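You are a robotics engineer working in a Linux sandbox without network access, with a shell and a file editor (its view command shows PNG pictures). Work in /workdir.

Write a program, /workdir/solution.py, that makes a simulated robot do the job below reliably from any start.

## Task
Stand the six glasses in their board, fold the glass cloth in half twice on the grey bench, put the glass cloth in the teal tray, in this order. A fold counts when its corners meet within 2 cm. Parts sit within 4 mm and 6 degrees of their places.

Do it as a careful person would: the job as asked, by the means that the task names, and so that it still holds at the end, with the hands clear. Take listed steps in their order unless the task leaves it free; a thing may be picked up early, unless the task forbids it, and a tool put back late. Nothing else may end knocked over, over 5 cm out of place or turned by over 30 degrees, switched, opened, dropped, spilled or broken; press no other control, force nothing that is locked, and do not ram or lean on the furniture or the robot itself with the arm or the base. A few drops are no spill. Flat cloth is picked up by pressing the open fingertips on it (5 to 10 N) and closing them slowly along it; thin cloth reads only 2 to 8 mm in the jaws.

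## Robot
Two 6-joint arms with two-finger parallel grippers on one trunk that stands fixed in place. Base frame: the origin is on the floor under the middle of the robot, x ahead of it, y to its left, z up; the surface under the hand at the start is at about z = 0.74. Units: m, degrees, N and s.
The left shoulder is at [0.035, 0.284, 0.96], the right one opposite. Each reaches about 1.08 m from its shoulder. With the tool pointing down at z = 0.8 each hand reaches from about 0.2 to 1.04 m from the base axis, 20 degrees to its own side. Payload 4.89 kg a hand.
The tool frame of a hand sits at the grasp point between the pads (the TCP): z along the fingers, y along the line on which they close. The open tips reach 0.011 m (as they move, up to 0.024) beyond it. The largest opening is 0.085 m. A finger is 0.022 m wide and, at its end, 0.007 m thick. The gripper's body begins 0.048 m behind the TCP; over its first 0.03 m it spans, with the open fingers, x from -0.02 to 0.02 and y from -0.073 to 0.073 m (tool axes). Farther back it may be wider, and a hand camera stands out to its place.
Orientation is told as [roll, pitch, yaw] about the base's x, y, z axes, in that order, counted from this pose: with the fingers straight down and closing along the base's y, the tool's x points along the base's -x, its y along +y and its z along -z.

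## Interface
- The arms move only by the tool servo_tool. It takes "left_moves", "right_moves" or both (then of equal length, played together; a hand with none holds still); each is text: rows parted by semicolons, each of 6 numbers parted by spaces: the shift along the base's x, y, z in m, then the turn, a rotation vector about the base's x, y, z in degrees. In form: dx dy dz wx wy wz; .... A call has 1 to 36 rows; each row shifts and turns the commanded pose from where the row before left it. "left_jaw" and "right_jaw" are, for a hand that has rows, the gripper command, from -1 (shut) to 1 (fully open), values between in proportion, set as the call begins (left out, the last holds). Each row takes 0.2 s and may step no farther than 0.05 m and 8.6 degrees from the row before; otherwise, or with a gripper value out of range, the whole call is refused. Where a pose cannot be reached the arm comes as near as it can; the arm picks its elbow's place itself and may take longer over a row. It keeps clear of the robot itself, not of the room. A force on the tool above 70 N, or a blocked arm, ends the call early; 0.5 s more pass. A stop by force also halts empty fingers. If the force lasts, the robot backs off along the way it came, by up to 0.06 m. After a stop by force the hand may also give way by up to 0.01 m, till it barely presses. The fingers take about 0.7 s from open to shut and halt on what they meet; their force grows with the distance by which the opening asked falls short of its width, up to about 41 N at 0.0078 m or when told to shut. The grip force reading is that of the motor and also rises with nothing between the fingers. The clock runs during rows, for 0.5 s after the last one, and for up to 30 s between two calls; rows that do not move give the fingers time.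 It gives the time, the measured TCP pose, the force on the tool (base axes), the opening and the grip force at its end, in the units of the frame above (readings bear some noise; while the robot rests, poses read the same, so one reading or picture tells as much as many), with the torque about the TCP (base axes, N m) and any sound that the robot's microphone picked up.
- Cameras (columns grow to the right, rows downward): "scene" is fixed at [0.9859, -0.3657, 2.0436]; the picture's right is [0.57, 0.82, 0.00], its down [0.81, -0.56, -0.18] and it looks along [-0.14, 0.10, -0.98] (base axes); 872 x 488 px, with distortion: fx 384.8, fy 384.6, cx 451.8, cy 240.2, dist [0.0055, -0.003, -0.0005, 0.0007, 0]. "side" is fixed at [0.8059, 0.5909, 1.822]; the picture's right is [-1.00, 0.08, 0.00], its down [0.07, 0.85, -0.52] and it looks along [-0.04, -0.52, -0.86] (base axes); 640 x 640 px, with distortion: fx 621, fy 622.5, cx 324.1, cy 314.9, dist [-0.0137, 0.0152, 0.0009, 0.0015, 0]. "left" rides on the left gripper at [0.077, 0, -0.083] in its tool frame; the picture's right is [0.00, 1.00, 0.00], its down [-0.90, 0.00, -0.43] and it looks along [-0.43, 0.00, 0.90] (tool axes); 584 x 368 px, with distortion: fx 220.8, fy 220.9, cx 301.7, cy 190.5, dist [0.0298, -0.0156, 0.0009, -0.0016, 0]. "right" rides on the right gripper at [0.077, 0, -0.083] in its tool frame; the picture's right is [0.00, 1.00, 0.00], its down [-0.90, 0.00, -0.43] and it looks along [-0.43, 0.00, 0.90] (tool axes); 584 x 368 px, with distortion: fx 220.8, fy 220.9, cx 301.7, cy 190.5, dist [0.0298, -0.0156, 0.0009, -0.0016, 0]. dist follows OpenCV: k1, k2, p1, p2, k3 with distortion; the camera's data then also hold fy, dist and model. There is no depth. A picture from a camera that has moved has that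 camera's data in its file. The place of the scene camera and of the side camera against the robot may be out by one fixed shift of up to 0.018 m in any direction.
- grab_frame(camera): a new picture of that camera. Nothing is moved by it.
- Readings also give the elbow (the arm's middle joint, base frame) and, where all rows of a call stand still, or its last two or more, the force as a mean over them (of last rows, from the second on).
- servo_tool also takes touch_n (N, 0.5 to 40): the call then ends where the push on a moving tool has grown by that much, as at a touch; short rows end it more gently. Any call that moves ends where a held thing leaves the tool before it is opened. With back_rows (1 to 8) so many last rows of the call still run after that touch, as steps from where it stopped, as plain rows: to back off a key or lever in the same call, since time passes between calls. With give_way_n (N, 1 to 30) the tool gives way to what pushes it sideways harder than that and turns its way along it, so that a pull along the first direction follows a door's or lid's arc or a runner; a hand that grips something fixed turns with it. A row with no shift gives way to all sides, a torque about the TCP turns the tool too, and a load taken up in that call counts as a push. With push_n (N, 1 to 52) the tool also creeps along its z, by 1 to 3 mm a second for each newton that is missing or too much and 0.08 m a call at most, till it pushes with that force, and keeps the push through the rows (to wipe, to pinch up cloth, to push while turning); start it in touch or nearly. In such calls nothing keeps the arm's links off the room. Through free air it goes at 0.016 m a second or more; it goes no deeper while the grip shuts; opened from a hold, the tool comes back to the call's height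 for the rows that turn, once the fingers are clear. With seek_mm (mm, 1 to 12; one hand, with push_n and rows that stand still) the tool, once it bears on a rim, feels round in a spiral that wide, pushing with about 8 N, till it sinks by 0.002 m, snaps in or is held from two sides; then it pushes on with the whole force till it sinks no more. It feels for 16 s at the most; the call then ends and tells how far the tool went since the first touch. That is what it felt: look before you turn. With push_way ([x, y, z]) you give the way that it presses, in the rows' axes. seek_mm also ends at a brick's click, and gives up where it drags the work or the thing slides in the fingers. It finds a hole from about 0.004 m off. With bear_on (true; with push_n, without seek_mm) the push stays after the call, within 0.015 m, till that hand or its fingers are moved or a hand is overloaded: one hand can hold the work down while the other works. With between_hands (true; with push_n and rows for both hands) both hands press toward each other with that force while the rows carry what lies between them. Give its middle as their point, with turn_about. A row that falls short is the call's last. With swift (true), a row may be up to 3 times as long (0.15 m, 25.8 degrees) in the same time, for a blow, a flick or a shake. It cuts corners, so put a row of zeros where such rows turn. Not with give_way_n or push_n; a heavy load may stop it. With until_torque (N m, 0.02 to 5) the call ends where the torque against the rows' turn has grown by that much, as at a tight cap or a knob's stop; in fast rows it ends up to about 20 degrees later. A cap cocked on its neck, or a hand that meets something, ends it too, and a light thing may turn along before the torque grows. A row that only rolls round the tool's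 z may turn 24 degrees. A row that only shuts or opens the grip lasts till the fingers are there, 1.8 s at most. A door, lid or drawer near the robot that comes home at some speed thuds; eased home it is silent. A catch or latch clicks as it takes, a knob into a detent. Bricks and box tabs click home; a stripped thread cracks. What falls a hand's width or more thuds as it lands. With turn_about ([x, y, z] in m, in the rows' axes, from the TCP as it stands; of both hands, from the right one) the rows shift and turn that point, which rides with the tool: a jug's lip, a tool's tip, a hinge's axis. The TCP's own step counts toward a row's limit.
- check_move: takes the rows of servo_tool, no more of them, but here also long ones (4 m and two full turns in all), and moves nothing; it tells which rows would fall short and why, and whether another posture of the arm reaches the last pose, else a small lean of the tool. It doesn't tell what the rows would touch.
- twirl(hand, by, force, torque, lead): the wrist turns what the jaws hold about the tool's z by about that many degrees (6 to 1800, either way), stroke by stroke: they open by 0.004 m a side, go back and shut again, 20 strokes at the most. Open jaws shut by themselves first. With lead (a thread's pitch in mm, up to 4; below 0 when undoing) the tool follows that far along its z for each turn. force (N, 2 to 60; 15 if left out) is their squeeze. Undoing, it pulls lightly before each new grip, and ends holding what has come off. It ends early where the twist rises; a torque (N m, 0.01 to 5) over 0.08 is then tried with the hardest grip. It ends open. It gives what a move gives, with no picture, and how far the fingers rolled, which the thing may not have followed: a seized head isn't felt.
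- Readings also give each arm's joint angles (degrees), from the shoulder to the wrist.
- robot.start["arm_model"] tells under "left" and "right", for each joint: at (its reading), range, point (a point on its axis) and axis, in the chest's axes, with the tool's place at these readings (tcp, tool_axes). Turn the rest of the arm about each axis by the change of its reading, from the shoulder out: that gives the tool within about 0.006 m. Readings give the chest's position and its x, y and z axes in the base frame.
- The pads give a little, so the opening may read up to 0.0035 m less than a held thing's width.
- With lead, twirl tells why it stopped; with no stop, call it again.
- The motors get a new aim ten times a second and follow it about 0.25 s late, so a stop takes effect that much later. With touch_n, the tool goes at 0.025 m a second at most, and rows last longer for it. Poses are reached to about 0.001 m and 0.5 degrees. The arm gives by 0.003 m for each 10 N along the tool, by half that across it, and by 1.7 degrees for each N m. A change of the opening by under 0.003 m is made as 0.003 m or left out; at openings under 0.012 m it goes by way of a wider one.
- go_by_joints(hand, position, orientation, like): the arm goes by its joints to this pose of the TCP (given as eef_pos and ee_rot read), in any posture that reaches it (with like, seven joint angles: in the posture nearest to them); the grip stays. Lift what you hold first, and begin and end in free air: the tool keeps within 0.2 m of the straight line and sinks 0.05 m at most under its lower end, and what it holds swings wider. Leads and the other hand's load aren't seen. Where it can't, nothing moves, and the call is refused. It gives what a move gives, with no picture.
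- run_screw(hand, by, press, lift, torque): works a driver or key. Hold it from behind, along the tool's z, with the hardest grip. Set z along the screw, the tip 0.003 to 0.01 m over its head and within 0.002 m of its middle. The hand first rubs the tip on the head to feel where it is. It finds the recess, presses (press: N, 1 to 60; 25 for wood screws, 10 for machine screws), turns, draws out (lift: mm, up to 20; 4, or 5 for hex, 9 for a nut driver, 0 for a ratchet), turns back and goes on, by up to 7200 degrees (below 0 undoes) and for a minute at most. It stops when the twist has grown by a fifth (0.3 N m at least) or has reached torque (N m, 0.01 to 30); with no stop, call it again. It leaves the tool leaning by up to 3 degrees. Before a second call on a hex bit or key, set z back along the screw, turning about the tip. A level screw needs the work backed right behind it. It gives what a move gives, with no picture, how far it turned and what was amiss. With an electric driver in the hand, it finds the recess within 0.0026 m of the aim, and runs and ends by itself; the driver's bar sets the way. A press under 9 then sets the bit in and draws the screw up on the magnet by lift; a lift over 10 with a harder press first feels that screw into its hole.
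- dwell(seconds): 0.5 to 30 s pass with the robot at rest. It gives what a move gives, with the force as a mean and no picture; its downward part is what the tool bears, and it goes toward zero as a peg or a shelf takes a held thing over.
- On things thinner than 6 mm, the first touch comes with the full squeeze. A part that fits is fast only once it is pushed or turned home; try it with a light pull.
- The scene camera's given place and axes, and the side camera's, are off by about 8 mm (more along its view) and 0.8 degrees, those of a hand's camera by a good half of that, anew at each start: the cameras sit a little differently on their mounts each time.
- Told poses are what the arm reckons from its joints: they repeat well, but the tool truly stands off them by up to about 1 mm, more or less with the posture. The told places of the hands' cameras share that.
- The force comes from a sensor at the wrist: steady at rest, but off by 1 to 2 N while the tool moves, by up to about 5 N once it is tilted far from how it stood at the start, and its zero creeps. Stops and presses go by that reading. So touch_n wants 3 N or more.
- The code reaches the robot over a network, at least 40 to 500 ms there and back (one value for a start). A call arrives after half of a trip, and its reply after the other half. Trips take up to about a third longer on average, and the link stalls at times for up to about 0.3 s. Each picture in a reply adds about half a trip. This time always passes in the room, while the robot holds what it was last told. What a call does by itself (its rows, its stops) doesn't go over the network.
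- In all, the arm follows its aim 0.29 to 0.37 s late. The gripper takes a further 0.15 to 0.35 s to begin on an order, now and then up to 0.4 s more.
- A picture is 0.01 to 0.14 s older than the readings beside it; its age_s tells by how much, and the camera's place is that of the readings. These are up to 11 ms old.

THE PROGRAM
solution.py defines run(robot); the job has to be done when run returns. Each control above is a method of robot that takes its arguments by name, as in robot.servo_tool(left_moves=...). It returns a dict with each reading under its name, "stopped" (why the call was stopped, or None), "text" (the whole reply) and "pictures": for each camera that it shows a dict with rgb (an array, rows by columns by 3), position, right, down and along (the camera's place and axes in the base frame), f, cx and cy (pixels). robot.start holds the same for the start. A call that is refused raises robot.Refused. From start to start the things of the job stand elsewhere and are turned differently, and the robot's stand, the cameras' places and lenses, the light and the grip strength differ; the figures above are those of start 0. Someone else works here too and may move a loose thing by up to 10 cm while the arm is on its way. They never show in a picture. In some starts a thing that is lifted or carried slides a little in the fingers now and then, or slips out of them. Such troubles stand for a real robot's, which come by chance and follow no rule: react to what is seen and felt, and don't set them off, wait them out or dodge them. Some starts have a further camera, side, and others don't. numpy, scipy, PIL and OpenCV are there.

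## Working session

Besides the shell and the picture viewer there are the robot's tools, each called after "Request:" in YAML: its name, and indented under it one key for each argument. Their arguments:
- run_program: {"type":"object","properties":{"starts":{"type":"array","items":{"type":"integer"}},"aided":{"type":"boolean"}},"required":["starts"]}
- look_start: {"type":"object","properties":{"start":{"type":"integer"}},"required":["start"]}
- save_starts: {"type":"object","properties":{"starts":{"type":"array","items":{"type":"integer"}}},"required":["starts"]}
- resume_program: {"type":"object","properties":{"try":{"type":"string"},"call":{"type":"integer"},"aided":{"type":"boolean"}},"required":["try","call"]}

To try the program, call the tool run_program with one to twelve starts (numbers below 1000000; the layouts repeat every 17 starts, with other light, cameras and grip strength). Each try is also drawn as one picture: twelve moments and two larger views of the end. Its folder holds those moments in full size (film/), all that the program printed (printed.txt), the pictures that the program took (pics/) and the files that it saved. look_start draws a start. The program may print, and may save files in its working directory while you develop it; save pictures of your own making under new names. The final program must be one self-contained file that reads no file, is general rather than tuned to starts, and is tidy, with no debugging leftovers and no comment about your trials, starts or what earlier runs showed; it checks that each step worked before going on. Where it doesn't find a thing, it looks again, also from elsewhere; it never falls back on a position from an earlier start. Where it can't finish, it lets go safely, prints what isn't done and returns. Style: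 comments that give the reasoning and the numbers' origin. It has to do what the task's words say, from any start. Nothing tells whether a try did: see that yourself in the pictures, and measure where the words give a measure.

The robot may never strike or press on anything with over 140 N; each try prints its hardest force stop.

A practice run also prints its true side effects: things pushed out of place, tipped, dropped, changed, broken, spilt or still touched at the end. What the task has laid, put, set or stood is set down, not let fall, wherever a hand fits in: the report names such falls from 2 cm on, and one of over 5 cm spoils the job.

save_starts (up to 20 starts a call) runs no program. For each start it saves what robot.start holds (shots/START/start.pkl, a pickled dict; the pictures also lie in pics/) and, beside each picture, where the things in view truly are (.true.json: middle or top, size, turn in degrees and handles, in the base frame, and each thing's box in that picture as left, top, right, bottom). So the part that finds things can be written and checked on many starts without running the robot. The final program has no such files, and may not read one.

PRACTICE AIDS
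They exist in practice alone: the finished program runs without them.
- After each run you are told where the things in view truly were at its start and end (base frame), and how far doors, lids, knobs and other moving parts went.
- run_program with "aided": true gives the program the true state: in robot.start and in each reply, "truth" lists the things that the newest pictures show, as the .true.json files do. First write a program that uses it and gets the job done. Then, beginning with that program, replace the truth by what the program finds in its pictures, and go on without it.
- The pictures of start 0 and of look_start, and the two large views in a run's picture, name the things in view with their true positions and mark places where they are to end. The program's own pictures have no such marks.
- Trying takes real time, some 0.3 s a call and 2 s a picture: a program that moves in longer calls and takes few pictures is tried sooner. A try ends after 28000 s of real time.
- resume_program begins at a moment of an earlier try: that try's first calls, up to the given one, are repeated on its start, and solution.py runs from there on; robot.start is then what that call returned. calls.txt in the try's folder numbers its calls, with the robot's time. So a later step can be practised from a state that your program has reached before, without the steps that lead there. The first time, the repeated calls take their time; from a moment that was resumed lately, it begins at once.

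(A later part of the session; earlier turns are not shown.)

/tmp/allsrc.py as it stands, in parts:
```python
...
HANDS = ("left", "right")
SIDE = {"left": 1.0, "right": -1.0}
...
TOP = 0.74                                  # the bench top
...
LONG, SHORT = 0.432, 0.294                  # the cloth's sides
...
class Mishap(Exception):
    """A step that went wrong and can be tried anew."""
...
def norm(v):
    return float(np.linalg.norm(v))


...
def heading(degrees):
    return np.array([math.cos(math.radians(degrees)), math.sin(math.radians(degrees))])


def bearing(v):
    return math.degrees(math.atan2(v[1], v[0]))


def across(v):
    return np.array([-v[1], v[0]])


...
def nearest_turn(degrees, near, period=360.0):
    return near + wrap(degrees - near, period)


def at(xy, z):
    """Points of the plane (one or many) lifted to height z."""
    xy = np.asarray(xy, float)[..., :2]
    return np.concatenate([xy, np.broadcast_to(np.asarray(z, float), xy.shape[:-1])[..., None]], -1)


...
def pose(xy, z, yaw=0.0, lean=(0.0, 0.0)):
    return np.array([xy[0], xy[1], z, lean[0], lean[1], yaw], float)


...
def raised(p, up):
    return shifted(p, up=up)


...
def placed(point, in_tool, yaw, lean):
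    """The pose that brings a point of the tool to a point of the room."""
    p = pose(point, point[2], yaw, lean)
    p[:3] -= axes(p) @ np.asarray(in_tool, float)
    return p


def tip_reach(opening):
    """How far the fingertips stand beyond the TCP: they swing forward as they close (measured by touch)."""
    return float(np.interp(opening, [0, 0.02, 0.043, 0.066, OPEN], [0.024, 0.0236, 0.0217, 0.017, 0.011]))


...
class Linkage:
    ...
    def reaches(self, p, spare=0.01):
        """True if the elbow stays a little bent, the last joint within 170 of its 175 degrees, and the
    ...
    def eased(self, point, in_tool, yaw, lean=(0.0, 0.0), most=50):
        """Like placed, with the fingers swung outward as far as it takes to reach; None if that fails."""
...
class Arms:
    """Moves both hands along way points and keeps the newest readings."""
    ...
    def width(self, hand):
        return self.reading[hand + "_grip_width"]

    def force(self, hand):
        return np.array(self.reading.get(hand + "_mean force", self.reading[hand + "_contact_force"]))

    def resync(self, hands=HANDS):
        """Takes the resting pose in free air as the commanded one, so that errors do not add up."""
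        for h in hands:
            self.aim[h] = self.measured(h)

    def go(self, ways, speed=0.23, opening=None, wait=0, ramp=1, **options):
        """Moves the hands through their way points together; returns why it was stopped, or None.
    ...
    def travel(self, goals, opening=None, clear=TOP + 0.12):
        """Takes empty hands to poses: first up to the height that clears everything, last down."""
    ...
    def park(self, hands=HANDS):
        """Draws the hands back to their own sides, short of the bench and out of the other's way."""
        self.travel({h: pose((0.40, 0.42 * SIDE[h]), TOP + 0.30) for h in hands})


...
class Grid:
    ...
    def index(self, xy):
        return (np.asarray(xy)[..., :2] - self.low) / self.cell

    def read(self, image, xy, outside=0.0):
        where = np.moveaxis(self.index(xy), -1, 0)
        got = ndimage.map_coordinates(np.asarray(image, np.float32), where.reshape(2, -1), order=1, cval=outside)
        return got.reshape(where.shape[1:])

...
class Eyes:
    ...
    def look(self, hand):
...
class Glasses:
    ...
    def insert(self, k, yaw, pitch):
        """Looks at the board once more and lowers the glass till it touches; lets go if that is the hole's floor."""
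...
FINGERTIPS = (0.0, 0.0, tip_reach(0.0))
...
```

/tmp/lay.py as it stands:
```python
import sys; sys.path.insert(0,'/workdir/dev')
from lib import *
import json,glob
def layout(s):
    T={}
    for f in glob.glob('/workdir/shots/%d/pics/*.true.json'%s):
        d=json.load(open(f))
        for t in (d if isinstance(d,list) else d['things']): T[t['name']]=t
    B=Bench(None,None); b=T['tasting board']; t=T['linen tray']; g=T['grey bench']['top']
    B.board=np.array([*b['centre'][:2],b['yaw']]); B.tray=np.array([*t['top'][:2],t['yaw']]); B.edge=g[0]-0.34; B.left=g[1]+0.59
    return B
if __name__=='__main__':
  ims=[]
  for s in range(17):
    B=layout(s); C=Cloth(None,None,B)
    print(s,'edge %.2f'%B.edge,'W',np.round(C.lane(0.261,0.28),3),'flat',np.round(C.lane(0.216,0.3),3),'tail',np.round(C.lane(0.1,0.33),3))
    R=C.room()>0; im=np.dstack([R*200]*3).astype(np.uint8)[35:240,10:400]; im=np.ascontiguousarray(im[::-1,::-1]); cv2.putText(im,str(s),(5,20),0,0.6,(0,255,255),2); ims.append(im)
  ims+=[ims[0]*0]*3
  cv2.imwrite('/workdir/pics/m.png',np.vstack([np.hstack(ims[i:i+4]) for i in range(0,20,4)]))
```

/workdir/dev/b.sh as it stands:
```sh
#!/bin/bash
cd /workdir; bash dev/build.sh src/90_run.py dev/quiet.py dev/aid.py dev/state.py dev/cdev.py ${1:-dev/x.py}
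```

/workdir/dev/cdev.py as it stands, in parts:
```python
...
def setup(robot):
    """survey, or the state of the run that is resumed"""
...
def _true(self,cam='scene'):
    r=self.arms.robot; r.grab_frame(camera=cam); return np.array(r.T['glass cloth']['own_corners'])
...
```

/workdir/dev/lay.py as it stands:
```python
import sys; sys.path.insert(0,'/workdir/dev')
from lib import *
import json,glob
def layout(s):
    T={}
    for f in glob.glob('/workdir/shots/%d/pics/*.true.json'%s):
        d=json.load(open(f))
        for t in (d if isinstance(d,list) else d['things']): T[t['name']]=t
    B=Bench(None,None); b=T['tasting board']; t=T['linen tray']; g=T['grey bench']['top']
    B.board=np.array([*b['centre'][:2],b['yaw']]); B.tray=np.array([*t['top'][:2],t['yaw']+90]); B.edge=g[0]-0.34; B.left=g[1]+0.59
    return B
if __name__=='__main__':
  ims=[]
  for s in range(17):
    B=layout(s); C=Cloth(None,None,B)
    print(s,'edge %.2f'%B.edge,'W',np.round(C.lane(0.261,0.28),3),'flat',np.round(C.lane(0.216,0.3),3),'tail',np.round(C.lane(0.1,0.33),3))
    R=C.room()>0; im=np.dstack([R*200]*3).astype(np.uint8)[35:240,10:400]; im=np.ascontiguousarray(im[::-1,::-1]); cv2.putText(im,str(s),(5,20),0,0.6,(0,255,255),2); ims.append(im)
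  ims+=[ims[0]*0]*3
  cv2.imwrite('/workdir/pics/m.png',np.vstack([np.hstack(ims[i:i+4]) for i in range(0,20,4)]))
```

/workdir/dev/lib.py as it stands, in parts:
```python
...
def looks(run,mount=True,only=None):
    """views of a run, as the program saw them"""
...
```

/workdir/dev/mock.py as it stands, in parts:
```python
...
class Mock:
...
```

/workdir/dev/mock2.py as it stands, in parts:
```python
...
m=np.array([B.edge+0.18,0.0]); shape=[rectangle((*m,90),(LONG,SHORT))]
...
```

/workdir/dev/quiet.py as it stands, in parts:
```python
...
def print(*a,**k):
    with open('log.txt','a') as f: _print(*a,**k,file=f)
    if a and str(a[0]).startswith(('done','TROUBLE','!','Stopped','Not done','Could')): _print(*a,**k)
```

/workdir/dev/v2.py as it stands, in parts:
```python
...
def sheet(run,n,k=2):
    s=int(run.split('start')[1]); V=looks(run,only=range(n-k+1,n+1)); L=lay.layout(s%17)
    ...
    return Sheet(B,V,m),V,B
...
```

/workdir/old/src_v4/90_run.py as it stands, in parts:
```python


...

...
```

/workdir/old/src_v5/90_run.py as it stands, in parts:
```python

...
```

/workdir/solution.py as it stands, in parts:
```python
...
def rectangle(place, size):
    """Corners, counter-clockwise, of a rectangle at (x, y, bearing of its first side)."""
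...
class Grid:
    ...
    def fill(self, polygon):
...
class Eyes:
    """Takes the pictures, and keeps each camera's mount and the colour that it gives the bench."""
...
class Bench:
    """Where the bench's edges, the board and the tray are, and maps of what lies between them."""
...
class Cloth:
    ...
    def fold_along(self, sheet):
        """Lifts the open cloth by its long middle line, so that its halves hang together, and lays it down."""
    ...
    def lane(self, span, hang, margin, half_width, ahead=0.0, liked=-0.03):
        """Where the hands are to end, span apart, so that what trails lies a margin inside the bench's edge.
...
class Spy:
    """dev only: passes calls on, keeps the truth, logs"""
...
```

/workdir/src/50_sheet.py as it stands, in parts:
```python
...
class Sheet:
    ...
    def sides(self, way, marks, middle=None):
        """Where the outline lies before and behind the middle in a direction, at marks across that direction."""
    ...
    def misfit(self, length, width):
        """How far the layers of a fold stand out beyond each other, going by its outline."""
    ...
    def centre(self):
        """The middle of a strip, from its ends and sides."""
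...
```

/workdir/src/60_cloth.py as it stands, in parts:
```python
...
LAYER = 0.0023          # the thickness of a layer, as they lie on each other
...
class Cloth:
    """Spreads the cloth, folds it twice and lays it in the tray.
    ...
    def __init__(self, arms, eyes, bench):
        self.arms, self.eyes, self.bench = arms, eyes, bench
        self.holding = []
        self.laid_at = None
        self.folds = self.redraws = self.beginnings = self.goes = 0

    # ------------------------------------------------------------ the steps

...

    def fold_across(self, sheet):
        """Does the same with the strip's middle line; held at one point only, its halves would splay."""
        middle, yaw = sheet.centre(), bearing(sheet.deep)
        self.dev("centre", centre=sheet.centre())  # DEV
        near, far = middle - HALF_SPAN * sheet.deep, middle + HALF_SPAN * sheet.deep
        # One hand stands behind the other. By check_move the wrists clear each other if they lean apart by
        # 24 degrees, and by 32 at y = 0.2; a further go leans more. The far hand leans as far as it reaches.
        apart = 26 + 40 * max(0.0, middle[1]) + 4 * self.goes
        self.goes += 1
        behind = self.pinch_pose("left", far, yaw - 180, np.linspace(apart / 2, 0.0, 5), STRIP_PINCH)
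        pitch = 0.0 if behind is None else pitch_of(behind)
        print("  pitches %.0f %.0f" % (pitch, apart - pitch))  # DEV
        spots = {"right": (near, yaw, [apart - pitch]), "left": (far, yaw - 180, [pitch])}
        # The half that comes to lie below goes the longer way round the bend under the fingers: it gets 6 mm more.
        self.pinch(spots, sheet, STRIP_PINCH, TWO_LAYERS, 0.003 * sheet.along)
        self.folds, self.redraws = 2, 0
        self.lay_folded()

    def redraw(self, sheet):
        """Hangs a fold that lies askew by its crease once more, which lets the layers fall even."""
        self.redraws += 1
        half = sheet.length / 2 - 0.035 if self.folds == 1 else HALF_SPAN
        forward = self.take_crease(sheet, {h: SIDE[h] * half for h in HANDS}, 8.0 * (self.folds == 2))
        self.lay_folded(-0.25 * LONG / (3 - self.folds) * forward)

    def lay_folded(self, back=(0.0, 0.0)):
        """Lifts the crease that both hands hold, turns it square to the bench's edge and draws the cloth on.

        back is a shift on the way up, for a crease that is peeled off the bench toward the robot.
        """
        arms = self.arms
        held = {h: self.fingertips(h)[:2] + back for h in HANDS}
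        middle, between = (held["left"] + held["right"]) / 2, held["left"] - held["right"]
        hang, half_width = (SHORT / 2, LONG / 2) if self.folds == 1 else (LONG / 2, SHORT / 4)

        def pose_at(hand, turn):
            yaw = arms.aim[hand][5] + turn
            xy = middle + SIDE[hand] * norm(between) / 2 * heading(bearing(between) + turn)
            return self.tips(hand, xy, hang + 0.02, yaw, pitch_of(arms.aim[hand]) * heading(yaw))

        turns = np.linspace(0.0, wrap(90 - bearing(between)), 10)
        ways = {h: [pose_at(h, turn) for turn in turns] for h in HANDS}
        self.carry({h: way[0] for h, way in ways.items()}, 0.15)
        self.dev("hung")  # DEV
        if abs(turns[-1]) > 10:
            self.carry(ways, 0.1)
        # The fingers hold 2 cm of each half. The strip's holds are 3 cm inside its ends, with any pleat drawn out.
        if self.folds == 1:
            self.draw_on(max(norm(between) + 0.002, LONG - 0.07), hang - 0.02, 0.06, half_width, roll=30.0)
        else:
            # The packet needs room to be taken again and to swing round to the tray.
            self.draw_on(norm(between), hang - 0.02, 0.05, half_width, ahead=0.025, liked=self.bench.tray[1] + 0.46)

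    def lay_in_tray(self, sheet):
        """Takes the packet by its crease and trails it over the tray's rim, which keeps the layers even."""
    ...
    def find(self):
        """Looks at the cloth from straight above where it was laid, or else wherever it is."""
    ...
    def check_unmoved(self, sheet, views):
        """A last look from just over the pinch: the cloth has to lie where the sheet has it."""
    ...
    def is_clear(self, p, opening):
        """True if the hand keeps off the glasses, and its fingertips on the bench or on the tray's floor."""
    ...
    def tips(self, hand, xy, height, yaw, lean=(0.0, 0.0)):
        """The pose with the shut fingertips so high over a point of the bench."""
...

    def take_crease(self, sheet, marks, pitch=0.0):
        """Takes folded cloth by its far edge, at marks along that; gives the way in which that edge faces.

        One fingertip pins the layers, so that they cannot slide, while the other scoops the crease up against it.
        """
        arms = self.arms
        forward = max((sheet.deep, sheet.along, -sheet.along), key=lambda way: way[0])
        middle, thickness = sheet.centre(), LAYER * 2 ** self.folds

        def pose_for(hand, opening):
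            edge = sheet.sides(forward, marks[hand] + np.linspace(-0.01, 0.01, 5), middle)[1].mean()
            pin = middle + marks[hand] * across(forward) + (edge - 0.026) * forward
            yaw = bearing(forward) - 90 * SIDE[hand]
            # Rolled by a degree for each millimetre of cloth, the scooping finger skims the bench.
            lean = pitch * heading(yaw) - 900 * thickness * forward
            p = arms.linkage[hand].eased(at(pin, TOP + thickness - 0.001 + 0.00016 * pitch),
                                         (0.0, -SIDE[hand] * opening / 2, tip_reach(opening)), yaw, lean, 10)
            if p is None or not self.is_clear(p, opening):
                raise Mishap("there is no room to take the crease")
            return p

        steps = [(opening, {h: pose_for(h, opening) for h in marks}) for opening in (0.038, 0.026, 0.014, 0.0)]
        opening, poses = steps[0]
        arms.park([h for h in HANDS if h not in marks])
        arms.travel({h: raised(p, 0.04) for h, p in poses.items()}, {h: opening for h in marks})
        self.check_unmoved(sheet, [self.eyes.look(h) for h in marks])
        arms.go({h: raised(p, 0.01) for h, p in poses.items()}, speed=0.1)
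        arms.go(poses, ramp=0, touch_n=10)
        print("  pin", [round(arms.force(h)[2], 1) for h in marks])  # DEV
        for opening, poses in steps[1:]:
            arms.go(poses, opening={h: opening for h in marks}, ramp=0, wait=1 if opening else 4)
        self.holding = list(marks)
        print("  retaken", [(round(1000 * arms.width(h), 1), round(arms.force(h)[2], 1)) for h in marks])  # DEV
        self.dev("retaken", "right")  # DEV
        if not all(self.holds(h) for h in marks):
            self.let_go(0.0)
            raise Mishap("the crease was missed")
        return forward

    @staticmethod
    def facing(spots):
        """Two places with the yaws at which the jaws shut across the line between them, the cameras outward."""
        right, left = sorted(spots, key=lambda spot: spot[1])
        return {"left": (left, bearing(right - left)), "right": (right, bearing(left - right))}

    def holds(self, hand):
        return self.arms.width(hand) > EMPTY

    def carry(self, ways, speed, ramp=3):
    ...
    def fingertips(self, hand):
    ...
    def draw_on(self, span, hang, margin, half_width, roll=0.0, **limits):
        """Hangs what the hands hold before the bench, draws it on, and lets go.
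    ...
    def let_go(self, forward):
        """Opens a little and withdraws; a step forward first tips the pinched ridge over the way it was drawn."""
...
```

```bash
cd /workdir; cat dev/x.py; cat dev/x_f2.py | head -40; cat dev/x_chk.py; cat dev/mkstate.py; cat dev/aid.py; cat > /tmp/l.py <<'E'
import sys; sys.path.insert(0,'/workdir/dev')
from lay import *
for s in range(17):
    B=layout(s); print(s,'edge %.2f'%B.edge,'left %.2f'%B.left,'board',B.board.round(2),'tray',B.tray.round(2))
E
python3 /tmp/l.py
```

```text
_sa=Glasses.stand_all
def _sa2(self): _sa(self); print('GLASSES',self.arms.robot.n)
Glasses.stand_all=_sa2
_run=run
def run(robot):
    r=Spy(robot); _run(r); print('done',r.n,r.t)
def run(robot):
    robot,A,E,B,resumed=setup(robot)
    try:
        C=Cloth(A,E,B); c=_true(C); C.laid_at=(c[:,:2].mean(0)+(0.07,0),(0.17,0.43))
        sh=C.find(); sh.oversize(LONG,SHORT/2); crease=C.fold_across(sh); C.find().oversize(LONG/2,SHORT/2); C.dev_close(); print('PACKET',robot.n)
        C.lay_in_tray(crease); C.find().oversize(LONG/2,SHORT/2)
    except (Trouble,Mishap) as e: print('TROUBLE',e)
    print('done',robot.n,robot.t)
def run(robot):
    A=Arms(robot); seen=set()
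    def P(xy,yaw,pitch,up=0): return raised(placed(at(xy,TOP+0.004),(0,0,tip_reach(0.045)),yaw,pitch*heading(yaw)),up)
    for far in HANDS:
      near=OTHER[far]; yaw={far:-180*SIDE[far],near:0}
      for x in (0.57,0.65,0.72):
        for y in (-0.1,-0.03,0.05,0.12,0.2):
            m=np.array([x,y]); xy={far:m+(0.048,0),near:m-(0.048,0)}
            A.park(); A.go({h:pose(A.aim[h][:2],A.aim[h][2],yaw[h]*0.9) for h in HANDS}); A.resync()
            st={h:P(xy[h]+(0.04*(1 if h==far else -1),0.1*SIDE[h]),yaw[h],15,0.1) for h in HANDS}
            s=A.go(st,wait=1); A.resync(); out=''
            for pf,pn in ((0,0),(8,0),(0,8),(16,0),(8,8),(0,16),(24,0),(16,8),(8,16),(0,24),(32,0),(16,16),(0,32)):
                p={far:pf,near:pn}; res=''
                for uf,un in ((0,0),(0.04,0),(0,0.04)):
                    u={far:uf,near:un}
                    rows={h+'_moves':A.rows([A.aim[h],P(xy[h],yaw[h],p[h],u[h])]) for h in HANDS}
                    t=robot.check_move(**rows)['text']; bad='short' in t and 'none' not in t.lower() and 'no row' not in t.lower()
                    if t[:40] not in seen and len(seen)<4: seen.add(t[:40]); print('!',t[:300])
                    res+='x' if ('other arm' in t) else 'o' if bad else '.'
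                out+=' %d/%d%s'%(pf,pn,res)
            print('!',far[0],x,y,s or '',out)
"""collects the survey's results of earlier runs, for resumed runs"""
import glob,json,re,os,sys
S={}
for run in sys.argv[1:]:
    d='/workdir/runs/'+run; J=[json.loads(l) for l in open(d+'/looks.jsonl')]; L=open(d+'/log.txt').read()
    cal={m[0]:[float(x) for x in m[1].split()] for m in re.findall(r'calibrated (\w+) \[([^\]]*)\]',L)}
    e=re.search(r'^(0\.\d+) (0\.\d+) ',L,re.M); old=int(run[:3])<=41
    b=[t for t in J[-1]['truth'] if t['name']=='tasting board'][0]
    S[run]=dict(mount={h:[j for j in J if j['hand']==h][-1]['mount'] if h=='left' else cal[h][3:] for h in('left','right')},grey={h:[j for j in J if j['hand']==h][-1]['grey'] for h in('left','right')},
        board=b['centre'][:2]+[b['yaw']],tray=cal['right'][:3],edge=float(e[1])+0.007*old,left=float(e[2])-0.007*old)
open('/workdir/dev/state.py','w').write('STATE='+repr(S)+'\n')

import time, json, pickle
np.set_printoptions(precision=4,suppress=True,linewidth=200)
class Spy:
    """dev only: passes calls on, keeps the truth, logs"""
    def __init__(s,r):
        s.r=r; s.start=r.start; s.Refused=r.Refused; s.T={}; s.last=[]; s.note(r.start); s.t0=time.time(); s.n=0; s.t=r.start.get('t') or 0
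    def note(s,o):
        if o.get('truth'):
            s.last=o['truth']
            for t in o['truth']: s.T[t['name']]=t
    def __getattr__(s,n):
        f=getattr(s.r,n)
        def g(**k):
            o=f(**k); s.note(o); s.n+=1; s.t=o.get('t') or s.t
            if o.get('stopped') and 'as much as was asked' not in o['stopped']: print('   [%d t=%.1f]'%(s.n,s.t),'STOP',o['stopped'][:90])
            snd=[l[:140] for l in o.get('text','').split('\n') if 'sound' in l or 'heard' in l or 'short' in l or 'could not' in l]
            if snd: print('   [%d]'%s.n,snd)
            return o
        return g
    def things(s,name): return [t for t in s.last if t['name']==name]
_look=Eyes.look
def _logged(self,hand):
    v=_look(self,hand); r=self.arms.robot
    with open('looks.jsonl','a') as f: f.write(json.dumps(dict(n=r.n,t=r.t,hand=hand,tool=v.tool.tolist(),opening=v.opening,mount=list(self.mount[hand]),grey=self.grey[hand].tolist(),truth=r.last))+'\n')
    return v
Eyes.look=_logged
0 edge 0.49 left 0.44 board [   0.89    0.17 -154.  ] tray [ 0.72 -0.43 -3.  ]
1 edge 0.44 left 0.44 board [  0.84   0.02 -95.  ] tray [ 0.74 -0.47  1.  ]
2 edge 0.44 left 0.64 board [  0.83   0.34 157.  ] tray [  0.71  -0.32 -23.  ]
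3 edge 0.54 left 0.54 board [  0.92   0.39 165.  ] tray [ 0.85 -0.37 21.  ]
4 edge 0.54 left 0.54 board [  0.84   0.3  -98.  ] tray [ 0.81 -0.44 17.  ]
5 edge 0.49 left 0.49 board [   0.84    0.33 -116.  ] tray [ 0.81 -0.44 -3.  ]
6 edge 0.44 left 0.49 board [ 0.81  0.24 75.  ] tray [  0.65  -0.41 -13.  ]
7 edge 0.44 left 0.59 board [ 0.88  0.24 19.  ] tray [  0.76  -0.4  -11.  ]
8 edge 0.59 left 0.54 board [ 1.09  0.2  81.  ] tray [ 0.82 -0.34 -1.  ]
9 edge 0.49 left 0.44 board [  0.95   0.17 -10.  ] tray [ 0.8 -0.5 23. ]
10 edge 0.44 left 0.44 board [  0.84   0.12 -93.  ] tray [ 0.64 -0.55  9.  ]
11 edge 0.54 left 0.59 board [  0.92   0.2  166.  ] tray [ 0.75 -0.4  -9.  ]
12 edge 0.44 left 0.44 board [  0.81   0.26 -27.  ] tray [ 0.74 -0.52 21.  ]
13 edge 0.44 left 0.59 board [   0.74    0.31 -180.  ] tray [  0.77  -0.4  -12.  ]
14 edge 0.49 left 0.54 board [  0.88   0.12 -65.  ] tray [ 0.8  -0.48 -3.  ]
15 edge 0.59 left 0.64 board [  1.04   0.32 -11.  ] tray [ 0.84 -0.27 -7.  ]
16 edge 0.54 left 0.44 board [ 0.9   0.05 78.  ] tray [ 0.72 -0.48  0.  ]
```

```bash
cd /workdir; cat > dev/x_chk2.py <<'E'
def run(robot):
    A=Arms(robot); seen=set()
    def P(xy,yaw,pitch,roll=0,up=0): return raised(placed(at(xy,TOP+0.004),(0,0,tip_reach(0.038)),yaw,pitch*heading(yaw)+np.array([0,roll])),up)
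    yaw={'left':-180,'right':0}
    A.park(); A.go({h:pose(A.aim[h][:2],A.aim[h][2],yaw[h]*0.9) for h in HANDS}); A.resync()
    def chk(ps):
        rows={h+'_moves':A.rows([A.aim[h],ps[h]]) for h in HANDS}
        t=robot.check_move(**rows)['text']; bad='short' in t and 'none' not in t.lower() and 'no row' not in t.lower()
        if t[:40] not in seen and len(seen)<3: seen.add(t[:40]); print('!',t[:200])
        return 'x' if ('other arm' in t) else 'o' if bad else '.'
    for x in (0.62,0.70,0.77):
        for y in (-0.27,-0.18,-0.1,0.0):
            xy={'left':np.array([x,y]),'right':np.array([x-0.115,y])}
            st={'left':P((min(x,0.68),y+0.15),-180,0,0,0.12),'right':P(xy['right']-(0.04,0.1),0,15,0,0.12)}
            s=A.go(st,wait=1); A.resync(); out=''
            for pf in (0,5,10):
                out+='  pf%d '%pf+''.join(chk({'left':P(xy['left'],-180,pf,4),'right':P(xy['right'],0,pn,4)}) for pn in (0,4,8,12,16,20,24))
            print('!pick',x,y,s or '',out)
        for y in (0.15,0.25,0.35):
            xy={'left':np.array([x,y]),'right':np.array([x-0.115,y])}
            st={'left':P((x,y+0.1),-180,5,-20,0.12),'right':P(xy['right']-(0.04,0.15),0,15,15,0.12)}
            s=A.go(st,wait=1); A.resync(); out=''
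            for rl in (0,-15,-30):
                out+='  rl%d '%rl+''.join(chk({'left':P(xy['left'],-180,6,rl),'right':P(xy['right'],0,14,rr)}) for rr in (-20,-10,0,10,20,30))
            print('!dest',x,y,s or '',out)
E
bash dev/b.sh dev/x_chk2.py; grep -n "calibrated" runs/053_start75/log.txt; sed -n 1,12p dev/quiet.py; sed -n 1,60p src/30_bench.py | grep -n "def \|self\.[a-z_]* = "
```

```text
3:calibrated right [  0.7562  -0.402  -10.8896  -0.0033   0.006   -0.0004   0.0021   0.0063   0.007 ] 0.9027283511269276
4:calibrated left [ 0.8761  0.242  18.897  -0.0012  0.0007  0.0087 -0.0163  0.0072 -0.0055] 0.950544015825915

_print=print
def print(*a,**k):
    with open('log.txt','a') as f: _print(*a,**k,file=f)
    if a and str(a[0]).startswith(('done','TROUBLE','!','Stopped','Not done','Could')): _print(*a,**k)
5:def box_vertices(place, size):
10:def holes_of(place):
15:def circle(radius):
19:def wooden(view):
23:def teal(view):
27:def glassy(view):
31:def fit_board(views, guess, reaches=(16, 8, 4, 3)):
35:def glass_vertices(middle, lean=(0.0, 0.0), part=1.0):
42:def fit_rim(views, xy, foot=TOP, span=0.0):
52:    def __init__(self, arms, eyes):
53:        self.arms, self.eyes = arms, eyes
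54:        self.grid = Grid((0.25, -0.85), (1.35, 0.8), 0.004)
55:        self.edge = self.left = self.board = self.tray = None
57:    def survey(self):
```

Request:
run_program:
  starts: [0]
  aided: true

```text
start 0: the program ran to its end; ended at 70 s after 437 calls; force stops 0; side effects: none; picture: runs/054_start0/film.png
truly, at the start (base frame, m): tasting board middle [0.894, 0.167, 0.75], turned -154.0 degrees; tasting glass middle [0.617, -0.039, 0.77], turned -131.0 degrees; tasting glass middle [0.7, 0.235, 0.77], turned 172.0 degrees; tasting glass middle [0.541, 0.29, 0.77], turned -137.0 degrees; tasting glass middle [0.581, 0.105, 0.77], turned -35.0 degrees; tasting glass middle [0.691, 0.316, 0.77], turned -8.0 degrees; tasting glass middle [0.746, -0.007, 0.77], turned -59.0 degrees; glass cloth middle [0.657, -0.157, 0.761], its own corners [[0.655, -0.058, 0.755], [0.741, -0.105, 0.742], [0.697, -0.145, 0.794], [0.507, -0.246, 0.744]], 26% lying open; grey bench top [0.83, -0.15, 0.74], turned -90.0 degrees; linen tray top [0.722, -0.43, 0.744], turned -93.0 degrees; teal tray middle [0.722, -0.43, 0.752], turned -93.0 degrees
truly, at the end (base frame, m): tasting board middle [0.894, 0.167, 0.75], turned -154.0 degrees; tasting glass middle [0.617, -0.039, 0.77], turned -131.0 degrees; tasting glass middle [0.7, 0.235, 0.77], turned 172.0 degrees; tasting glass middle [0.541, 0.29, 0.77], turned -137.0 degrees; tasting glass middle [0.581, 0.105, 0.77], turned -35.0 degrees; tasting glass middle [0.691, 0.316, 0.77], turned -8.0 degrees; tasting glass middle [0.746, -0.007, 0.77], turned -59.0 degrees; glass cloth middle [0.657, -0.157, 0.761], its own corners [[0.655, -0.058, 0.755], [0.741, -0.105, 0.742], [0.697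, -0.145, 0.794], [0.507, -0.246, 0.744]], 26% lying open; grey bench top [0.83, -0.15, 0.74], turned -90.0 degrees; linen tray top [0.722, -0.43, 0.744], turned -93.0 degrees
! left hand would fall short: row 1 (row 1: the arm would meet the other arm; short by 0.003 m and 0.0 degrees; another posture of the arm reaches the last pose)
! every row is in reach
!pick 0.62 -0.27    pf0 x......  pf5 .......  pf10 ooooooo
!pick 0.62 -0.18    pf0 .......  pf5 .......  pf10 .......
!pick 0.62 -0.1    pf0 xx.....  pf5 x......  pf10 .......
!pick 0.62 0.0    pf0 xx.....  pf5 x......  pf10 .......
!dest 0.62 0.15 an arm fell short   rl0 ......  rl-15 ......  rl-30 oooooo
!dest 0.62 0.25 an arm fell short   rl0 x.....  rl-15 oooooo  rl-30 oooooo
!dest 0.62 0.35 an arm fell short   rl0 xxoooo  rl-15 xooooo  rl-30 xooooo
!pick 0.7 -0.27    pf0 ooooooo  pf5 ooooooo  pf10 ooooooo
!pick 0.7 -0.18    pf0 xx.....  pf5 x......  pf10 .......
!pick 0.7 -0.1    pf0 x.x....  pf5 .x.....  pf10 .......
!pick 0.7 0.0    pf0 xxxx...  pf5 xxx....  pf10 .......
!dest 0.7 0.15 an arm fell short   rl0 ......  rl-15 ......  rl-30 oooooo
!dest 0.7 0.25 an arm fell short   rl0 x.....  rl-15 oooooo  rl-30 oooooo
!dest 0.7 0.35 an arm fell short   rl0 xxoooo  rl-15 oooooo  rl-30 oooooo
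!pick 0.77 -0.27    pf0 ooooooo  pf5 ooooooo  pf10 ooooooo
!pick 0.77 -0.18    pf0 xoooooo  pf5 ooooooo  pf10 ooooooo
! right hand would fall short: row 1 (row 1: the arm would meet the other arm; short by 0.008 m and 1.0 degrees; another posture of the arm reaches the last pose)
!pick 0.77 -0.1    pf0 xx.....  pf5 xx.....  pf10 xoooooo
!pick 0.77 0.0    pf0 xxxx...  pf5 xx.....  pf10 xx.....
!dest 0.77 0.15 an arm fell short   rl0 ......  rl-15 ......  rl-30 xooooo
!dest 0.77 0.25 an arm fell short   rl0 xxoooo  rl-15 xxxooo  rl-30 xxxooo
!dest 0.77 0.35 an arm fell short   rl0 xxxxoo  rl-15 xxxxoo  rl-30 xxxxoo
```

```bash
cd /workdir; cat > dev/x_chk2.py <<'E'
def run(robot):
    A=Arms(robot); seen=set()
    def P(xy,yaw,lean,up=0): return raised(placed(at(xy,TOP+0.01),FINGERTIPS,yaw,np.array(lean,float)),up)
    yaw={'left':-160,'right':0}
    A.park(); A.go({h:pose(A.aim[h][:2],A.aim[h][2],yaw[h]*0.9) for h in HANDS}); A.resync()
    def chk(ps):
        rows={h+'_moves':A.rows([A.aim[h],ps[h]]) for h in HANDS}
        t=robot.check_move(**rows)['text']; bad='short' in t and 'none' not in t.lower() and 'no row' not in t.lower()
        c='x' if ('other arm' in t) else ('l' if t.startswith('left') else 'r') if bad else '.'
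        return c.upper().replace('.','_') if not all(A.linkage[h].reaches(ps[h]) for h in HANDS) else c
    for x in (0.62,0.70,0.77):
        for y,up in ((0.1,0.17),(0.15,0),(0.25,0),(0.33,0)):
            xy={'left':np.array([x,y]),'right':np.array([x-0.115,y])}
            st={'left':P((x,y+0.05),-150,(0,-10),0.17),'right':P(xy['right']-(0.06,0.15),0,(15,15),0.17)}
            s=A.go(st,wait=1); A.resync(); out=''
            for yl,rl in ((-175,0),(-165,0),(-165,-10),(-155,-10),(-155,-20)):
                out+='  y%d rl%d '%(yl,rl)+''.join(chk({'left':P(xy['left'],yl,(-5,rl),up),'right':P(xy['right'],0,(pn,rr),up)}) for pn,rr in ((10,0),(10,10),(10,20),(20,0),(20,10),(30,0)))
            print('!dest',x,y,s or '',out)
E
bash dev/b.sh dev/x_chk2.py
```

```text
(no output)
```

Request:
run_program:
  starts: [0]
  aided: true

```text
start 0: the program ran to its end; ended at 55 s after 374 calls; force stops 0; side effects: none; picture: runs/055_start0/film.png
truly, at the start (base frame, m): tasting board middle [0.894, 0.167, 0.75], turned -154.0 degrees; tasting glass middle [0.617, -0.039, 0.77], turned -131.0 degrees; tasting glass middle [0.7, 0.235, 0.77], turned 172.0 degrees; tasting glass middle [0.541, 0.29, 0.77], turned -137.0 degrees; tasting glass middle [0.581, 0.105, 0.77], turned -35.0 degrees; tasting glass middle [0.691, 0.316, 0.77], turned -8.0 degrees; tasting glass middle [0.746, -0.007, 0.77], turned -59.0 degrees; glass cloth middle [0.657, -0.157, 0.761], its own corners [[0.655, -0.058, 0.755], [0.741, -0.105, 0.742], [0.697, -0.145, 0.794], [0.507, -0.246, 0.744]], 26% lying open; grey bench top [0.83, -0.15, 0.74], turned -90.0 degrees; linen tray top [0.722, -0.43, 0.744], turned -93.0 degrees; teal tray middle [0.722, -0.43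, 0.752], turned -93.0 degrees
truly, at the end (base frame, m): tasting board middle [0.894, 0.167, 0.75], turned -154.0 degrees; tasting glass middle [0.617, -0.039, 0.77], turned -131.0 degrees; tasting glass middle [0.7, 0.235, 0.77], turned 172.0 degrees; tasting glass middle [0.541, 0.29, 0.77], turned -137.0 degrees; tasting glass middle [0.581, 0.105, 0.77], turned -35.0 degrees; tasting glass middle [0.691, 0.316, 0.77], turned -8.0 degrees; tasting glass middle [0.746, -0.007, 0.77], turned -59.0 degrees; glass cloth middle [0.657, -0.157, 0.761], its own corners [[0.655, -0.058, 0.755], [0.741, -0.105, 0.742], [0.697, -0.145, 0.794], [0.507, -0.246, 0.744]], 26% lying open; grey bench top [0.83, -0.15, 0.74], turned -90.0 degrees; linen tray top [0.722, -0.43, 0.744], turned -93.0 degrees
!dest 0.62 0.1    y-175 rl0 x.....  y-165 rl0 x.....  y-165 rl-10 ......  y-155 rl-10 ......  y-155 rl-20 ......
!dest 0.62 0.15    y-175 rl0 x.....  y-165 rl0 x.....  y-165 rl-10 ......  y-155 rl-10 ......  y-155 rl-20 ......
!dest 0.62 0.25    y-175 rl0 X_____  y-165 rl0 x.....  y-165 rl-10 x.....  y-155 rl-10 x.....  y-155 rl-20 ......
!dest 0.62 0.33    y-175 rl0 XLLLLL  y-165 rl0 x.....  y-165 rl-10 X_____  y-155 rl-10 x.....  y-155 rl-20 ......
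!dest 0.7 0.1    y-175 rl0 x.....  y-165 rl0 x.....  y-165 rl-10 ......  y-155 rl-10 ......  y-155 rl-20 ......
!dest 0.7 0.15    y-175 rl0 x.....  y-165 rl0 x.....  y-165 rl-10 ......  y-155 rl-10 ......  y-155 rl-20 ......
!dest 0.7 0.25    y-175 rl0 XX____  y-165 rl0 xx....  y-165 rl-10 x.....  y-155 rl-10 x.....  y-155 rl-20 ......
!dest 0.7 0.33    y-175 rl0 XLLLLL  y-165 rl0 xx....  y-165 rl-10 ______  y-155 rl-10 ......  y-155 rl-20 ......
!dest 0.77 0.1    y-175 rl0 x.....  y-165 rl0 x.....  y-165 rl-10 ......  y-155 rl-10 ......  y-155 rl-20 ......
!dest 0.77 0.15    y-175 rl0 x.....  y-165 rl0 x.....  y-165 rl-10 ......  y-155 rl-10 ......  y-155 rl-20 ......
!dest 0.77 0.25    y-175 rl0 XX____  y-165 rl0 xx....  y-165 rl-10 x.....  y-155 rl-10 x.....  y-155 rl-20 ......
!dest 0.77 0.33    y-175 rl0 XXLLLL  y-165 rl0 X.....  y-165 rl-10 X_____  y-155 rl-10 X.....  y-155 rl-20 R.....
```

```bash
cd /workdir; cat dev/ed.py; python3 - <<'E'
import re
p='/workdir/src/60_cloth.py'; s=open(p).read()
a=s.index('    def fold_across(self, sheet):'); b=s.index('    def redraw(self, sheet):')
s=s[:a]+'''    def fold_across(self, sheet):
        """Takes the strip's right end by its two corners and turns it over onto the left end."""
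        arms = self.arms
        # One hand stands behind the other. The leans are those at which check_move finds the wrists clear.
        starts, goals = sheet.end_holds(-sheet.along), sheet.end_holds(sheet.along)
        self.take_edge(sheet, -sheet.along, starts, {"left": 4.0, "right": 12.0})
        self.folds, self.redraws, self.crease = 2, 0, -sheet.along
        turns = {"left": np.array([0.0, -24.0, 25.0]), "right": np.array([8.0, 0.0, 0.0])}
        ways = {h: [] for h in HANDS}
        for part, h in itertools.product(np.linspace(0.0, 1.0, 21)[1:], HANDS):
            *lean, yaw = arms.aim[h][3:] + part * turns[h]
            # Up and down at nearly 45 degrees the cloth hangs plumb: it neither pulls nor slides on itself.
            height = 0.006 + 0.01 * part + min(0.16, 0.36 * part, 0.36 * (1 - part))
            ways[h].append(self.tips(h, starts[h] + part * (goals[h] - starts[h]), height, yaw, lean))
        self.carry({h: way[:10] for h, way in ways.items()}, 0.12)  # DEV
        self.dev("apex", "right")  # DEV
        ways = {h: way[10:] for h, way in ways.items()}  # DEV
        self.carry(ways, 0.12)
        self.dev("over", "right")  # DEV
        self.let_go(0.012 * sheet.along)
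        self.laid_at = sheet.middle + LONG / 4 * sheet.along, (SHORT / 2, LONG / 2)

'''+s[b:]
a=s.index('    def take_crease(self'); b=s.index('    @staticmethod\n    def facing')
s=s[:a]+'''    def take_crease(self, sheet, marks, pitch=0.0):
        """Takes folded cloth by its last crease, at marks along that; gives the way in which the crease faces."""
        forward = max((sheet.deep, sheet.along, -sheet.along), key=lambda way: way @ self.crease)
        pins = {h: sheet.inside_edge(sheet.centre() + mark * across(forward), forward) for h, mark in marks.items()}
        self.take_edge(sheet, forward, pins, dict.fromkeys(marks, pitch))
        return forward

    def take_edge(self, sheet, forward, pins, pitches):
        """Takes all layers at the edge that faces forward.

        One fingertip pins them, so that they cannot slide, while the other scoops the edge up against it.
        """
        arms = self.arms
        thickness = LAYER * 2 ** self.folds

        def pose_for(hand, opening):
            yaw = bearing(forward) - 90 * SIDE[hand]
            # Rolled by a degree for each millimetre of cloth, the scooping finger skims the bench.
            lean = pitches[hand] * heading(yaw) - 900 * thickness * forward
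            p = arms.linkage[hand].eased(at(pins[hand], TOP + thickness - 0.001 + 0.00016 * pitches[hand]),
                                         (0.0, -SIDE[hand] * opening / 2, tip_reach(opening)), yaw, lean, 10)
            if p is None or not self.is_clear(p, opening):
                raise Mishap("there is no room to take the cloth's edge")
            return p

        steps = [(opening, {h: pose_for(h, opening) for h in pins}) for opening in (0.038, 0.026, 0.014, 0.0)]
        opening, poses = steps[0]
        arms.park([h for h in HANDS if h not in pins])
        arms.travel({h: raised(p, 0.04) for h, p in poses.items()}, {h: opening for h in pins})
        self.check_unmoved(sheet, [self.eyes.look(h) for h in pins])
        arms.go({h: raised(p, 0.01) for h, p in poses.items()}, speed=0.1)
        arms.go(poses, ramp=0, touch_n=10)
        print("  pin", [float(round(arms.force(h)[2], 1)) for h in pins])  # DEV
        for opening, poses in steps[1:]:
            arms.go(poses, opening={h: opening for h in pins}, ramp=0, wait=1 if opening else 4)
            print("   ", [(round(1000 * arms.width(h), 1), float(round(arms.force(h)[2], 1))) for h in pins], end="")  # DEV
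        self.holding = list(pins)
        print("  retaken")  # DEV
        self.dev("retaken", "right")  # DEV
        if not all(self.holds(h) for h in pins):
            self.let_go(0.0)
            raise Mishap("the cloth's edge was missed")

'''+s[b:]
s=s.replace('''        self.folds = self.redraws = self.beginnings = self.goes = 0
''','''        self.folds = self.redraws = self.beginnings = self.goes = 0
        self.crease = heading(0.0)      # the way in which the last crease faces
''')
s=s.replace('''        arms = self.arms
        held = {h: self.fingertips(h)[:2] + back''','''        arms = self.arms
        self.crease = heading(0.0)
        held = {h: self.fingertips(h)[:2] + back''')
s=s.replace('''self.draw_on(max(norm(between) + 0.002, LONG - 0.07), hang - 0.02, 0.06, half_width, roll=30.0)''','''self.draw_on(max(norm(between) + 0.002, LONG - 0.07), hang - 0.02, 0.05, half_width, roll=30.0,
                         liked=self.bench.edge - 0.47)''')
open(p,'w').write(s)
p='/workdir/src/50_sheet.py'; s=open(p).read()
s+='''
    def inside_edge(self, start, way):
        """The point 26 mm inside the outline, going from a point of the cloth in a direction."""
        return start + (self.sides(way, np.linspace(-0.006, 0.006, 5), start)[1].mean() - 0.026) * way

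    def end_holds(self, way):
        """Where the hands hold the end of a strip: 16 mm inside its sides, the left hand at the far one."""
        inner = self.middle + (LONG / 2 - 0.04) * way
        inner = inner + np.mean(self.sides(self.deep, np.linspace(-0.015, 0.015, 7), inner)) * self.deep
        return {h: self.inside_edge(inner + SIDE[h] * (SHORT / 4 - 0.016) * self.deep, way) for h in HANDS}
'''
open(p,'w').write(s)
E
cat > dev/mkstate.py <<'E'
"""collects the survey's results of earlier runs, for resumed runs"""
import glob,json,re,os,sys
sys.path.insert(0,'/workdir/dev')
from lay import layout
S={}
for run in sys.argv[1:]:
    d='/workdir/runs/'+run; J=[json.loads(l) for l in open(d+'/looks.jsonl')]; L=open(d+'/log.txt').read()
    cal={m[0]:[float(x) for x in m[1].split()] for m in re.findall(r'calibrated (\w+) \[([^\]]*)\]',L)}
    B=layout(int(run.split('start')[1])%17)
    S[run]=dict(mount={h:[j for j in J if j['hand']==h][-1]['mount'] for h in('left','right')},grey={h:[j for j in J if j['hand']==h][-1]['grey'] for h in('left','right')},
        board=B.board.tolist(),tray=cal['right'][:3],edge=float(B.edge),left=float(B.left))
open('/workdir/dev/state.py','w').write('STATE='+repr(S)+'\n')
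E
python3 dev/mkstate.py 053_start75 053_start79 053_start81 053_start76
cat > dev/x_f2.py <<'E'
def run(robot):
    robot,A,E,B,resumed=setup(robot)
    A.aim['left'][5]=nearest_turn(A.aim['left'][5],0); A.aim['right'][5]=nearest_turn(A.aim['right'][5],0)
    try:
        C=Cloth(A,E,B); C.folds=1; C.beginnings=1; c=_true(C); C.laid_at=(c[:,:2].mean(0)+(0.07,0),(0.17,0.43))
        sh=C.find(); sh.misfit(LONG,SHORT/2); C.fold_across(sh); sh=C.find(); sh.misfit(LONG/2,SHORT/2); print('PACKET',robot.n)
        C.lay_in_tray(sh); C.find().misfit(LONG/2,SHORT/2)
    except (Trouble,Mishap) as e: print('TROUBLE',e)
    print('done',robot.n,robot.t)
E
bash dev/b.sh dev/x_f2.py; sed -n 244,252p runs/053_start75/calls.txt | cut -c1-110; cat dev/mock2.py | head -40
```

```text
def sub(f,a,b):
    f='/workdir/'+f; s=open(f).read(); assert s.count(a)==1,(f,s.count(a),a); open(f,'w').write(s.replace(a,b))
def between(f,a,b,new):
    f='/workdir/'+f; s=open(f).read(); i=s.index(a); j=s.index(b,i) if b else len(s); open(f,'w').write(s[:i]+new+s[j:])
244 448.5 s servo_tool
245 451.2 s servo_tool
246 454.9 s servo_tool
247 455.0 s grab_frame
248 455.2 s grab_frame
249 461.9 s servo_tool
250 462.0 s grab_frame
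251 462.1 s grab_frame
252 463.8 s servo_tool
"""dev: drives the cloth's steps on a kinematic stand-in with a made-up sheet"""
import sys,re,runpy,os
os.chdir('/tmp'); src=open('/workdir/dev/mock.py').read().replace("runpy.run_path('/workdir/solution.py')['run'](Mock())","")
exec(src); G={}; exec(compile(open('/workdir/solution.py').read(),'solution.py','exec'),G); globals().update({k:v for k,v in G.items() if k[0]!='_'})
G['print']=print=__builtins__.print
sys.path.insert(0,'/workdir/dev'); import lay
r=Spy(Mock()); A=Arms(r); E=Eyes(A); B=Bench(A,E); L=lay.layout(s); B.board,B.tray,B.edge,B.left=L.board,L.tray,L.edge,L.left
m=np.array([B.edge+0.18,0.0]); shape=[rectangle((*m,90),(LONG,SHORT))]
Bench.cloth_map=lambda self,views,grid,z:(grid.fill(shape[0])*1.0,np.ones(grid.shape,bool))
Bench.find_rectangle=lambda s,*a:s.tray; G["BOUND"]=1e9
Arms.width=lambda self,h:max(0.005,self.reading[h+'_grip_width']); Cloth.dev=Cloth.dev_before=Cloth.dev_after=Cloth.dev_close=lambda *a,**k:None
C=Cloth(A,E,B)
def step(sh):
    f=C.next_step(sh); print('STEP',f and f.__name__); f and f(sh)
sh=C.find(); step(sh)
for f in (lambda:C.fold_on_diagonal(sh),lambda:C.spread(sh)):
    try: f()
    except Mishap as e: print(e); C.set_down()
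shape[0]=rectangle((*m,90),(LONG,SHORT/2+0.004)); C.folds=1; C.redraw(C.find()); step(C.find())
shape[0]=rectangle((*m,0),(LONG/2+0.009,SHORT/2+0.015)); step(C.find()); shape[0]=rectangle((*m,0),(LONG/2+0.009,SHORT/2+0.004)); step(C.find())
shape[0]=rectangle(B.tray,(LONG/2+0.009,SHORT/2+0.004)); step(C.find())
C.holding=['right']; C.drop_tail(m); print('ok',r.t)
```

```bash
cd /workdir; cat > dev/mock3.py <<'E'
"""dev: the second fold and the tray on the kinematic stand-in"""
import sys,re,runpy,os
os.chdir('/tmp'); src=open('/workdir/dev/mock.py').read().replace("runpy.run_path('/workdir/solution.py')['run'](Mock())","")
exec(src); G={}; exec(compile(open('/workdir/solution.py').read(),'solution.py','exec'),G); globals().update({k:v for k,v in G.items() if k[0]!='_'})
G['print']=lambda *a,**k:None; print=__builtins__.print
sys.path.insert(0,'/workdir/dev'); import lay
Bench.cloth_map=lambda self,views,grid,z:(grid.fill(shape[0])*1.0,np.ones(grid.shape,bool))
Bench.find_rectangle=lambda s,*a:s.tray; G["BOUND"]=1e9
Arms.width=lambda self,h:max(0.005,self.reading[h+'_grip_width']); Cloth.dev=Cloth.dev_before=Cloth.dev_after=Cloth.dev_close=lambda *a,**k:None
for s in range(17):
    r=Spy(Mock()); A=Arms(r); E=Eyes(A); B=Bench(A,E); L=lay.layout(s); B.board,B.tray,B.edge,B.left=L.board,L.tray,L.edge,L.left
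    C=Cloth(A,E,B); m=np.array([B.edge+0.18,0.0]); shape=[rectangle((*m,90),(LONG,SHORT))]
    ends=[]; lane=C.lane; C.lane=lambda *a,**k:(ends.append(lane(*a,**k)),ends[-1])[1]
    try:
        C.fold_along(C.find()); e=ends[-1]; b=bearing(e['left']-e['right']); m=(e['left']+e['right'])/2+(0.02-SHORT/4)*heading(b-90)
        shape[0]=rectangle((*m,b),(LONG+0.009,SHORT/2+0.004)); print(s,'edge %.2f'%B.edge,m.round(3),round(b),end=' ')
        C.fold_across(C.find()); print('folded',A.aim['left'][3:].round(),A.aim['right'][3:].round(),end=' ')
        shape[0]=rectangle((*(m+LONG/4*heading(b)),b),(LONG/2+0.009,SHORT/2+0.004)); C.lay_in_tray(C.find()); print('laid',A.aim['right'][3:].round())
    except Mishap as e: print('MISHAP',e)
E
python3 dev/mock3.py 0 2>&1 | tail -20
```

```text
0 edge 0.49 [0.614 0.02 ] 90 folded [ -11.   -5. -155.] [20.  0. -0.] laid [ 0.  0. 85.]
1 edge 0.44 [ 0.564 -0.03 ] 90 folded [ -11.   -5. -155.] [20.  0. -0.] laid [-0. -0. 90.]
MISHAP there is no room to pinch the cloth
3 edge 0.54 [0.664 0.07 ] 90 folded [ -11.   -5. -155.] [20.  0. -0.] laid [ -0.  -0. 107.]
4 edge 0.54 [ 0.664 -0.07 ] 90 MISHAP there is no room to take the cloth's edge
5 edge 0.49 [0.614 0.   ] 90 folded [ -11.   -5. -155.] [20.  0. -0.] laid [-0. -0. 87.]
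6 edge 0.44 [0.564 0.01 ] 90 folded [ -11.   -5. -155.] [20.  0. -0.] laid [-0. -0. 74.]
7 edge 0.44 [0.564 0.02 ] 90 folded [ -11.   -5. -155.] [20.  0. -0.] laid [-0. -0. 78.]
8 edge 0.59 [0.714 0.12 ] 90 folded [ -11.   -5. -155.] [20.  0. -0.] laid [-0. -0. 86.]
9 edge 0.49 [0.614 0.02 ] 90 folded [ -11.   -5. -155.] [20.  0. -0.] laid [  0.  -0. 108.]
10 edge 0.44 [ 0.564 -0.03 ] 90 folded [ -11.   -5. -155.] [20.  0. -0.] laid [-0.  0. 95.]
11 edge 0.54 [0.664 0.07 ] 90 folded [ -11.   -5. -155.] [20.  0. -0.] laid [ 0. -0. 79.]
12 edge 0.44 [ 0.564 -0.03 ] 90 folded [ -11.   -5. -155.] [20.  0. -0.] laid [ -0.  -0. 107.]
13 edge 0.44 [ 0.564 -0.02 ] 90 folded [ -11.   -5. -155.] [20.  0. -0.] laid [-0. -0. 78.]
14 edge 0.49 [0.614 0.02 ] 90 folded [ -11.   -5. -155.] [20.  0. -0.] laid [ 0.  0. 86.]
15 edge 0.59 [0.714 0.14 ] 90 folded [ -11.   -5. -155.] [21.  2.  0.] laid [-0. -0. 81.]
16 edge 0.54 [0.664 0.07 ] 90 folded [ -11.   -5. -155.] [20.  0. -0.] laid [ 0. -0. 87.]
```

Request:
resume_program:
  try: "053_start75"
  call: 248
  aided: true

```text
start 75: the program ran to its end; ended at 476 s after 16 calls; force stops 0; side effects: none; picture: runs/056_start75/film.png
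truly, at the start (base frame, m): tasting board middle [0.876, 0.242, 0.75], turned 19.0 degrees; tasting glass middle [0.677, 0.318, 0.77], turned -43.0 degrees; tasting glass middle [0.755, 0.432, 0.77], turned -142.0 degrees; tasting glass middle [0.616, 0.231, 0.77], turned 120.0 degrees; tasting glass middle [0.513, 0.418, 0.77], turned -33.0 degrees; tasting glass middle [0.603, 0.341, 0.77], turned -2.0 degrees; tasting glass middle [0.559, 0.116, 0.77], turned 153.0 degrees; glass cloth middle [0.673, -0.078, 0.76], its own corners [[0.639, 0.025, 0.749], [0.738, -0.01, 0.742], [0.674, -0.071, 0.792], [0.599, -0.199, 0.741]], 25% lying open; grey bench top [0.78, 0.0, 0.74], turned -90.0 degrees; linen tray top [0.757, -0.401, 0.744], turned -101.0 degrees; teal tray middle [0.757, -0.401, 0.752], turned -101.0 degrees
truly, at the end (base frame, m): tasting board middle [0.876, 0.243, 0.75], turned 19.0 degrees; tasting glass middle [0.926, 0.294, 0.776], turned -43.0 degrees; tasting glass middle [0.947, 0.233, 0.776], turned -142.0 degrees; tasting glass middle [0.885, 0.213, 0.776], turned 117.0 degrees; tasting glass middle [0.805, 0.252, 0.776], turned -34.0 degrees; tasting glass middle [0.866, 0.272, 0.776], turned -2.0 degrees; tasting glass middle [0.826, 0.192, 0.776], turned 153.0 degrees; glass cloth middle [0.558, 0.021, 0.742], its own corners [[0.49, -0.19, 0.742], [0.492, -0.191, 0.741], [0.493, 0.238, 0.741], [0.493, 0.238, 0.744]], 50% lying open; grey bench top [0.78, 0.0, 0.74], turned -90.0 degrees; linen tray top [0.757, -0.401, 0.744], turned -101.0 degrees; teal tray middle [0.757, -0.401, 0.752], turned -101.0 degrees
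TROUBLE the cloth's edge was missed
done 16 476.3
```

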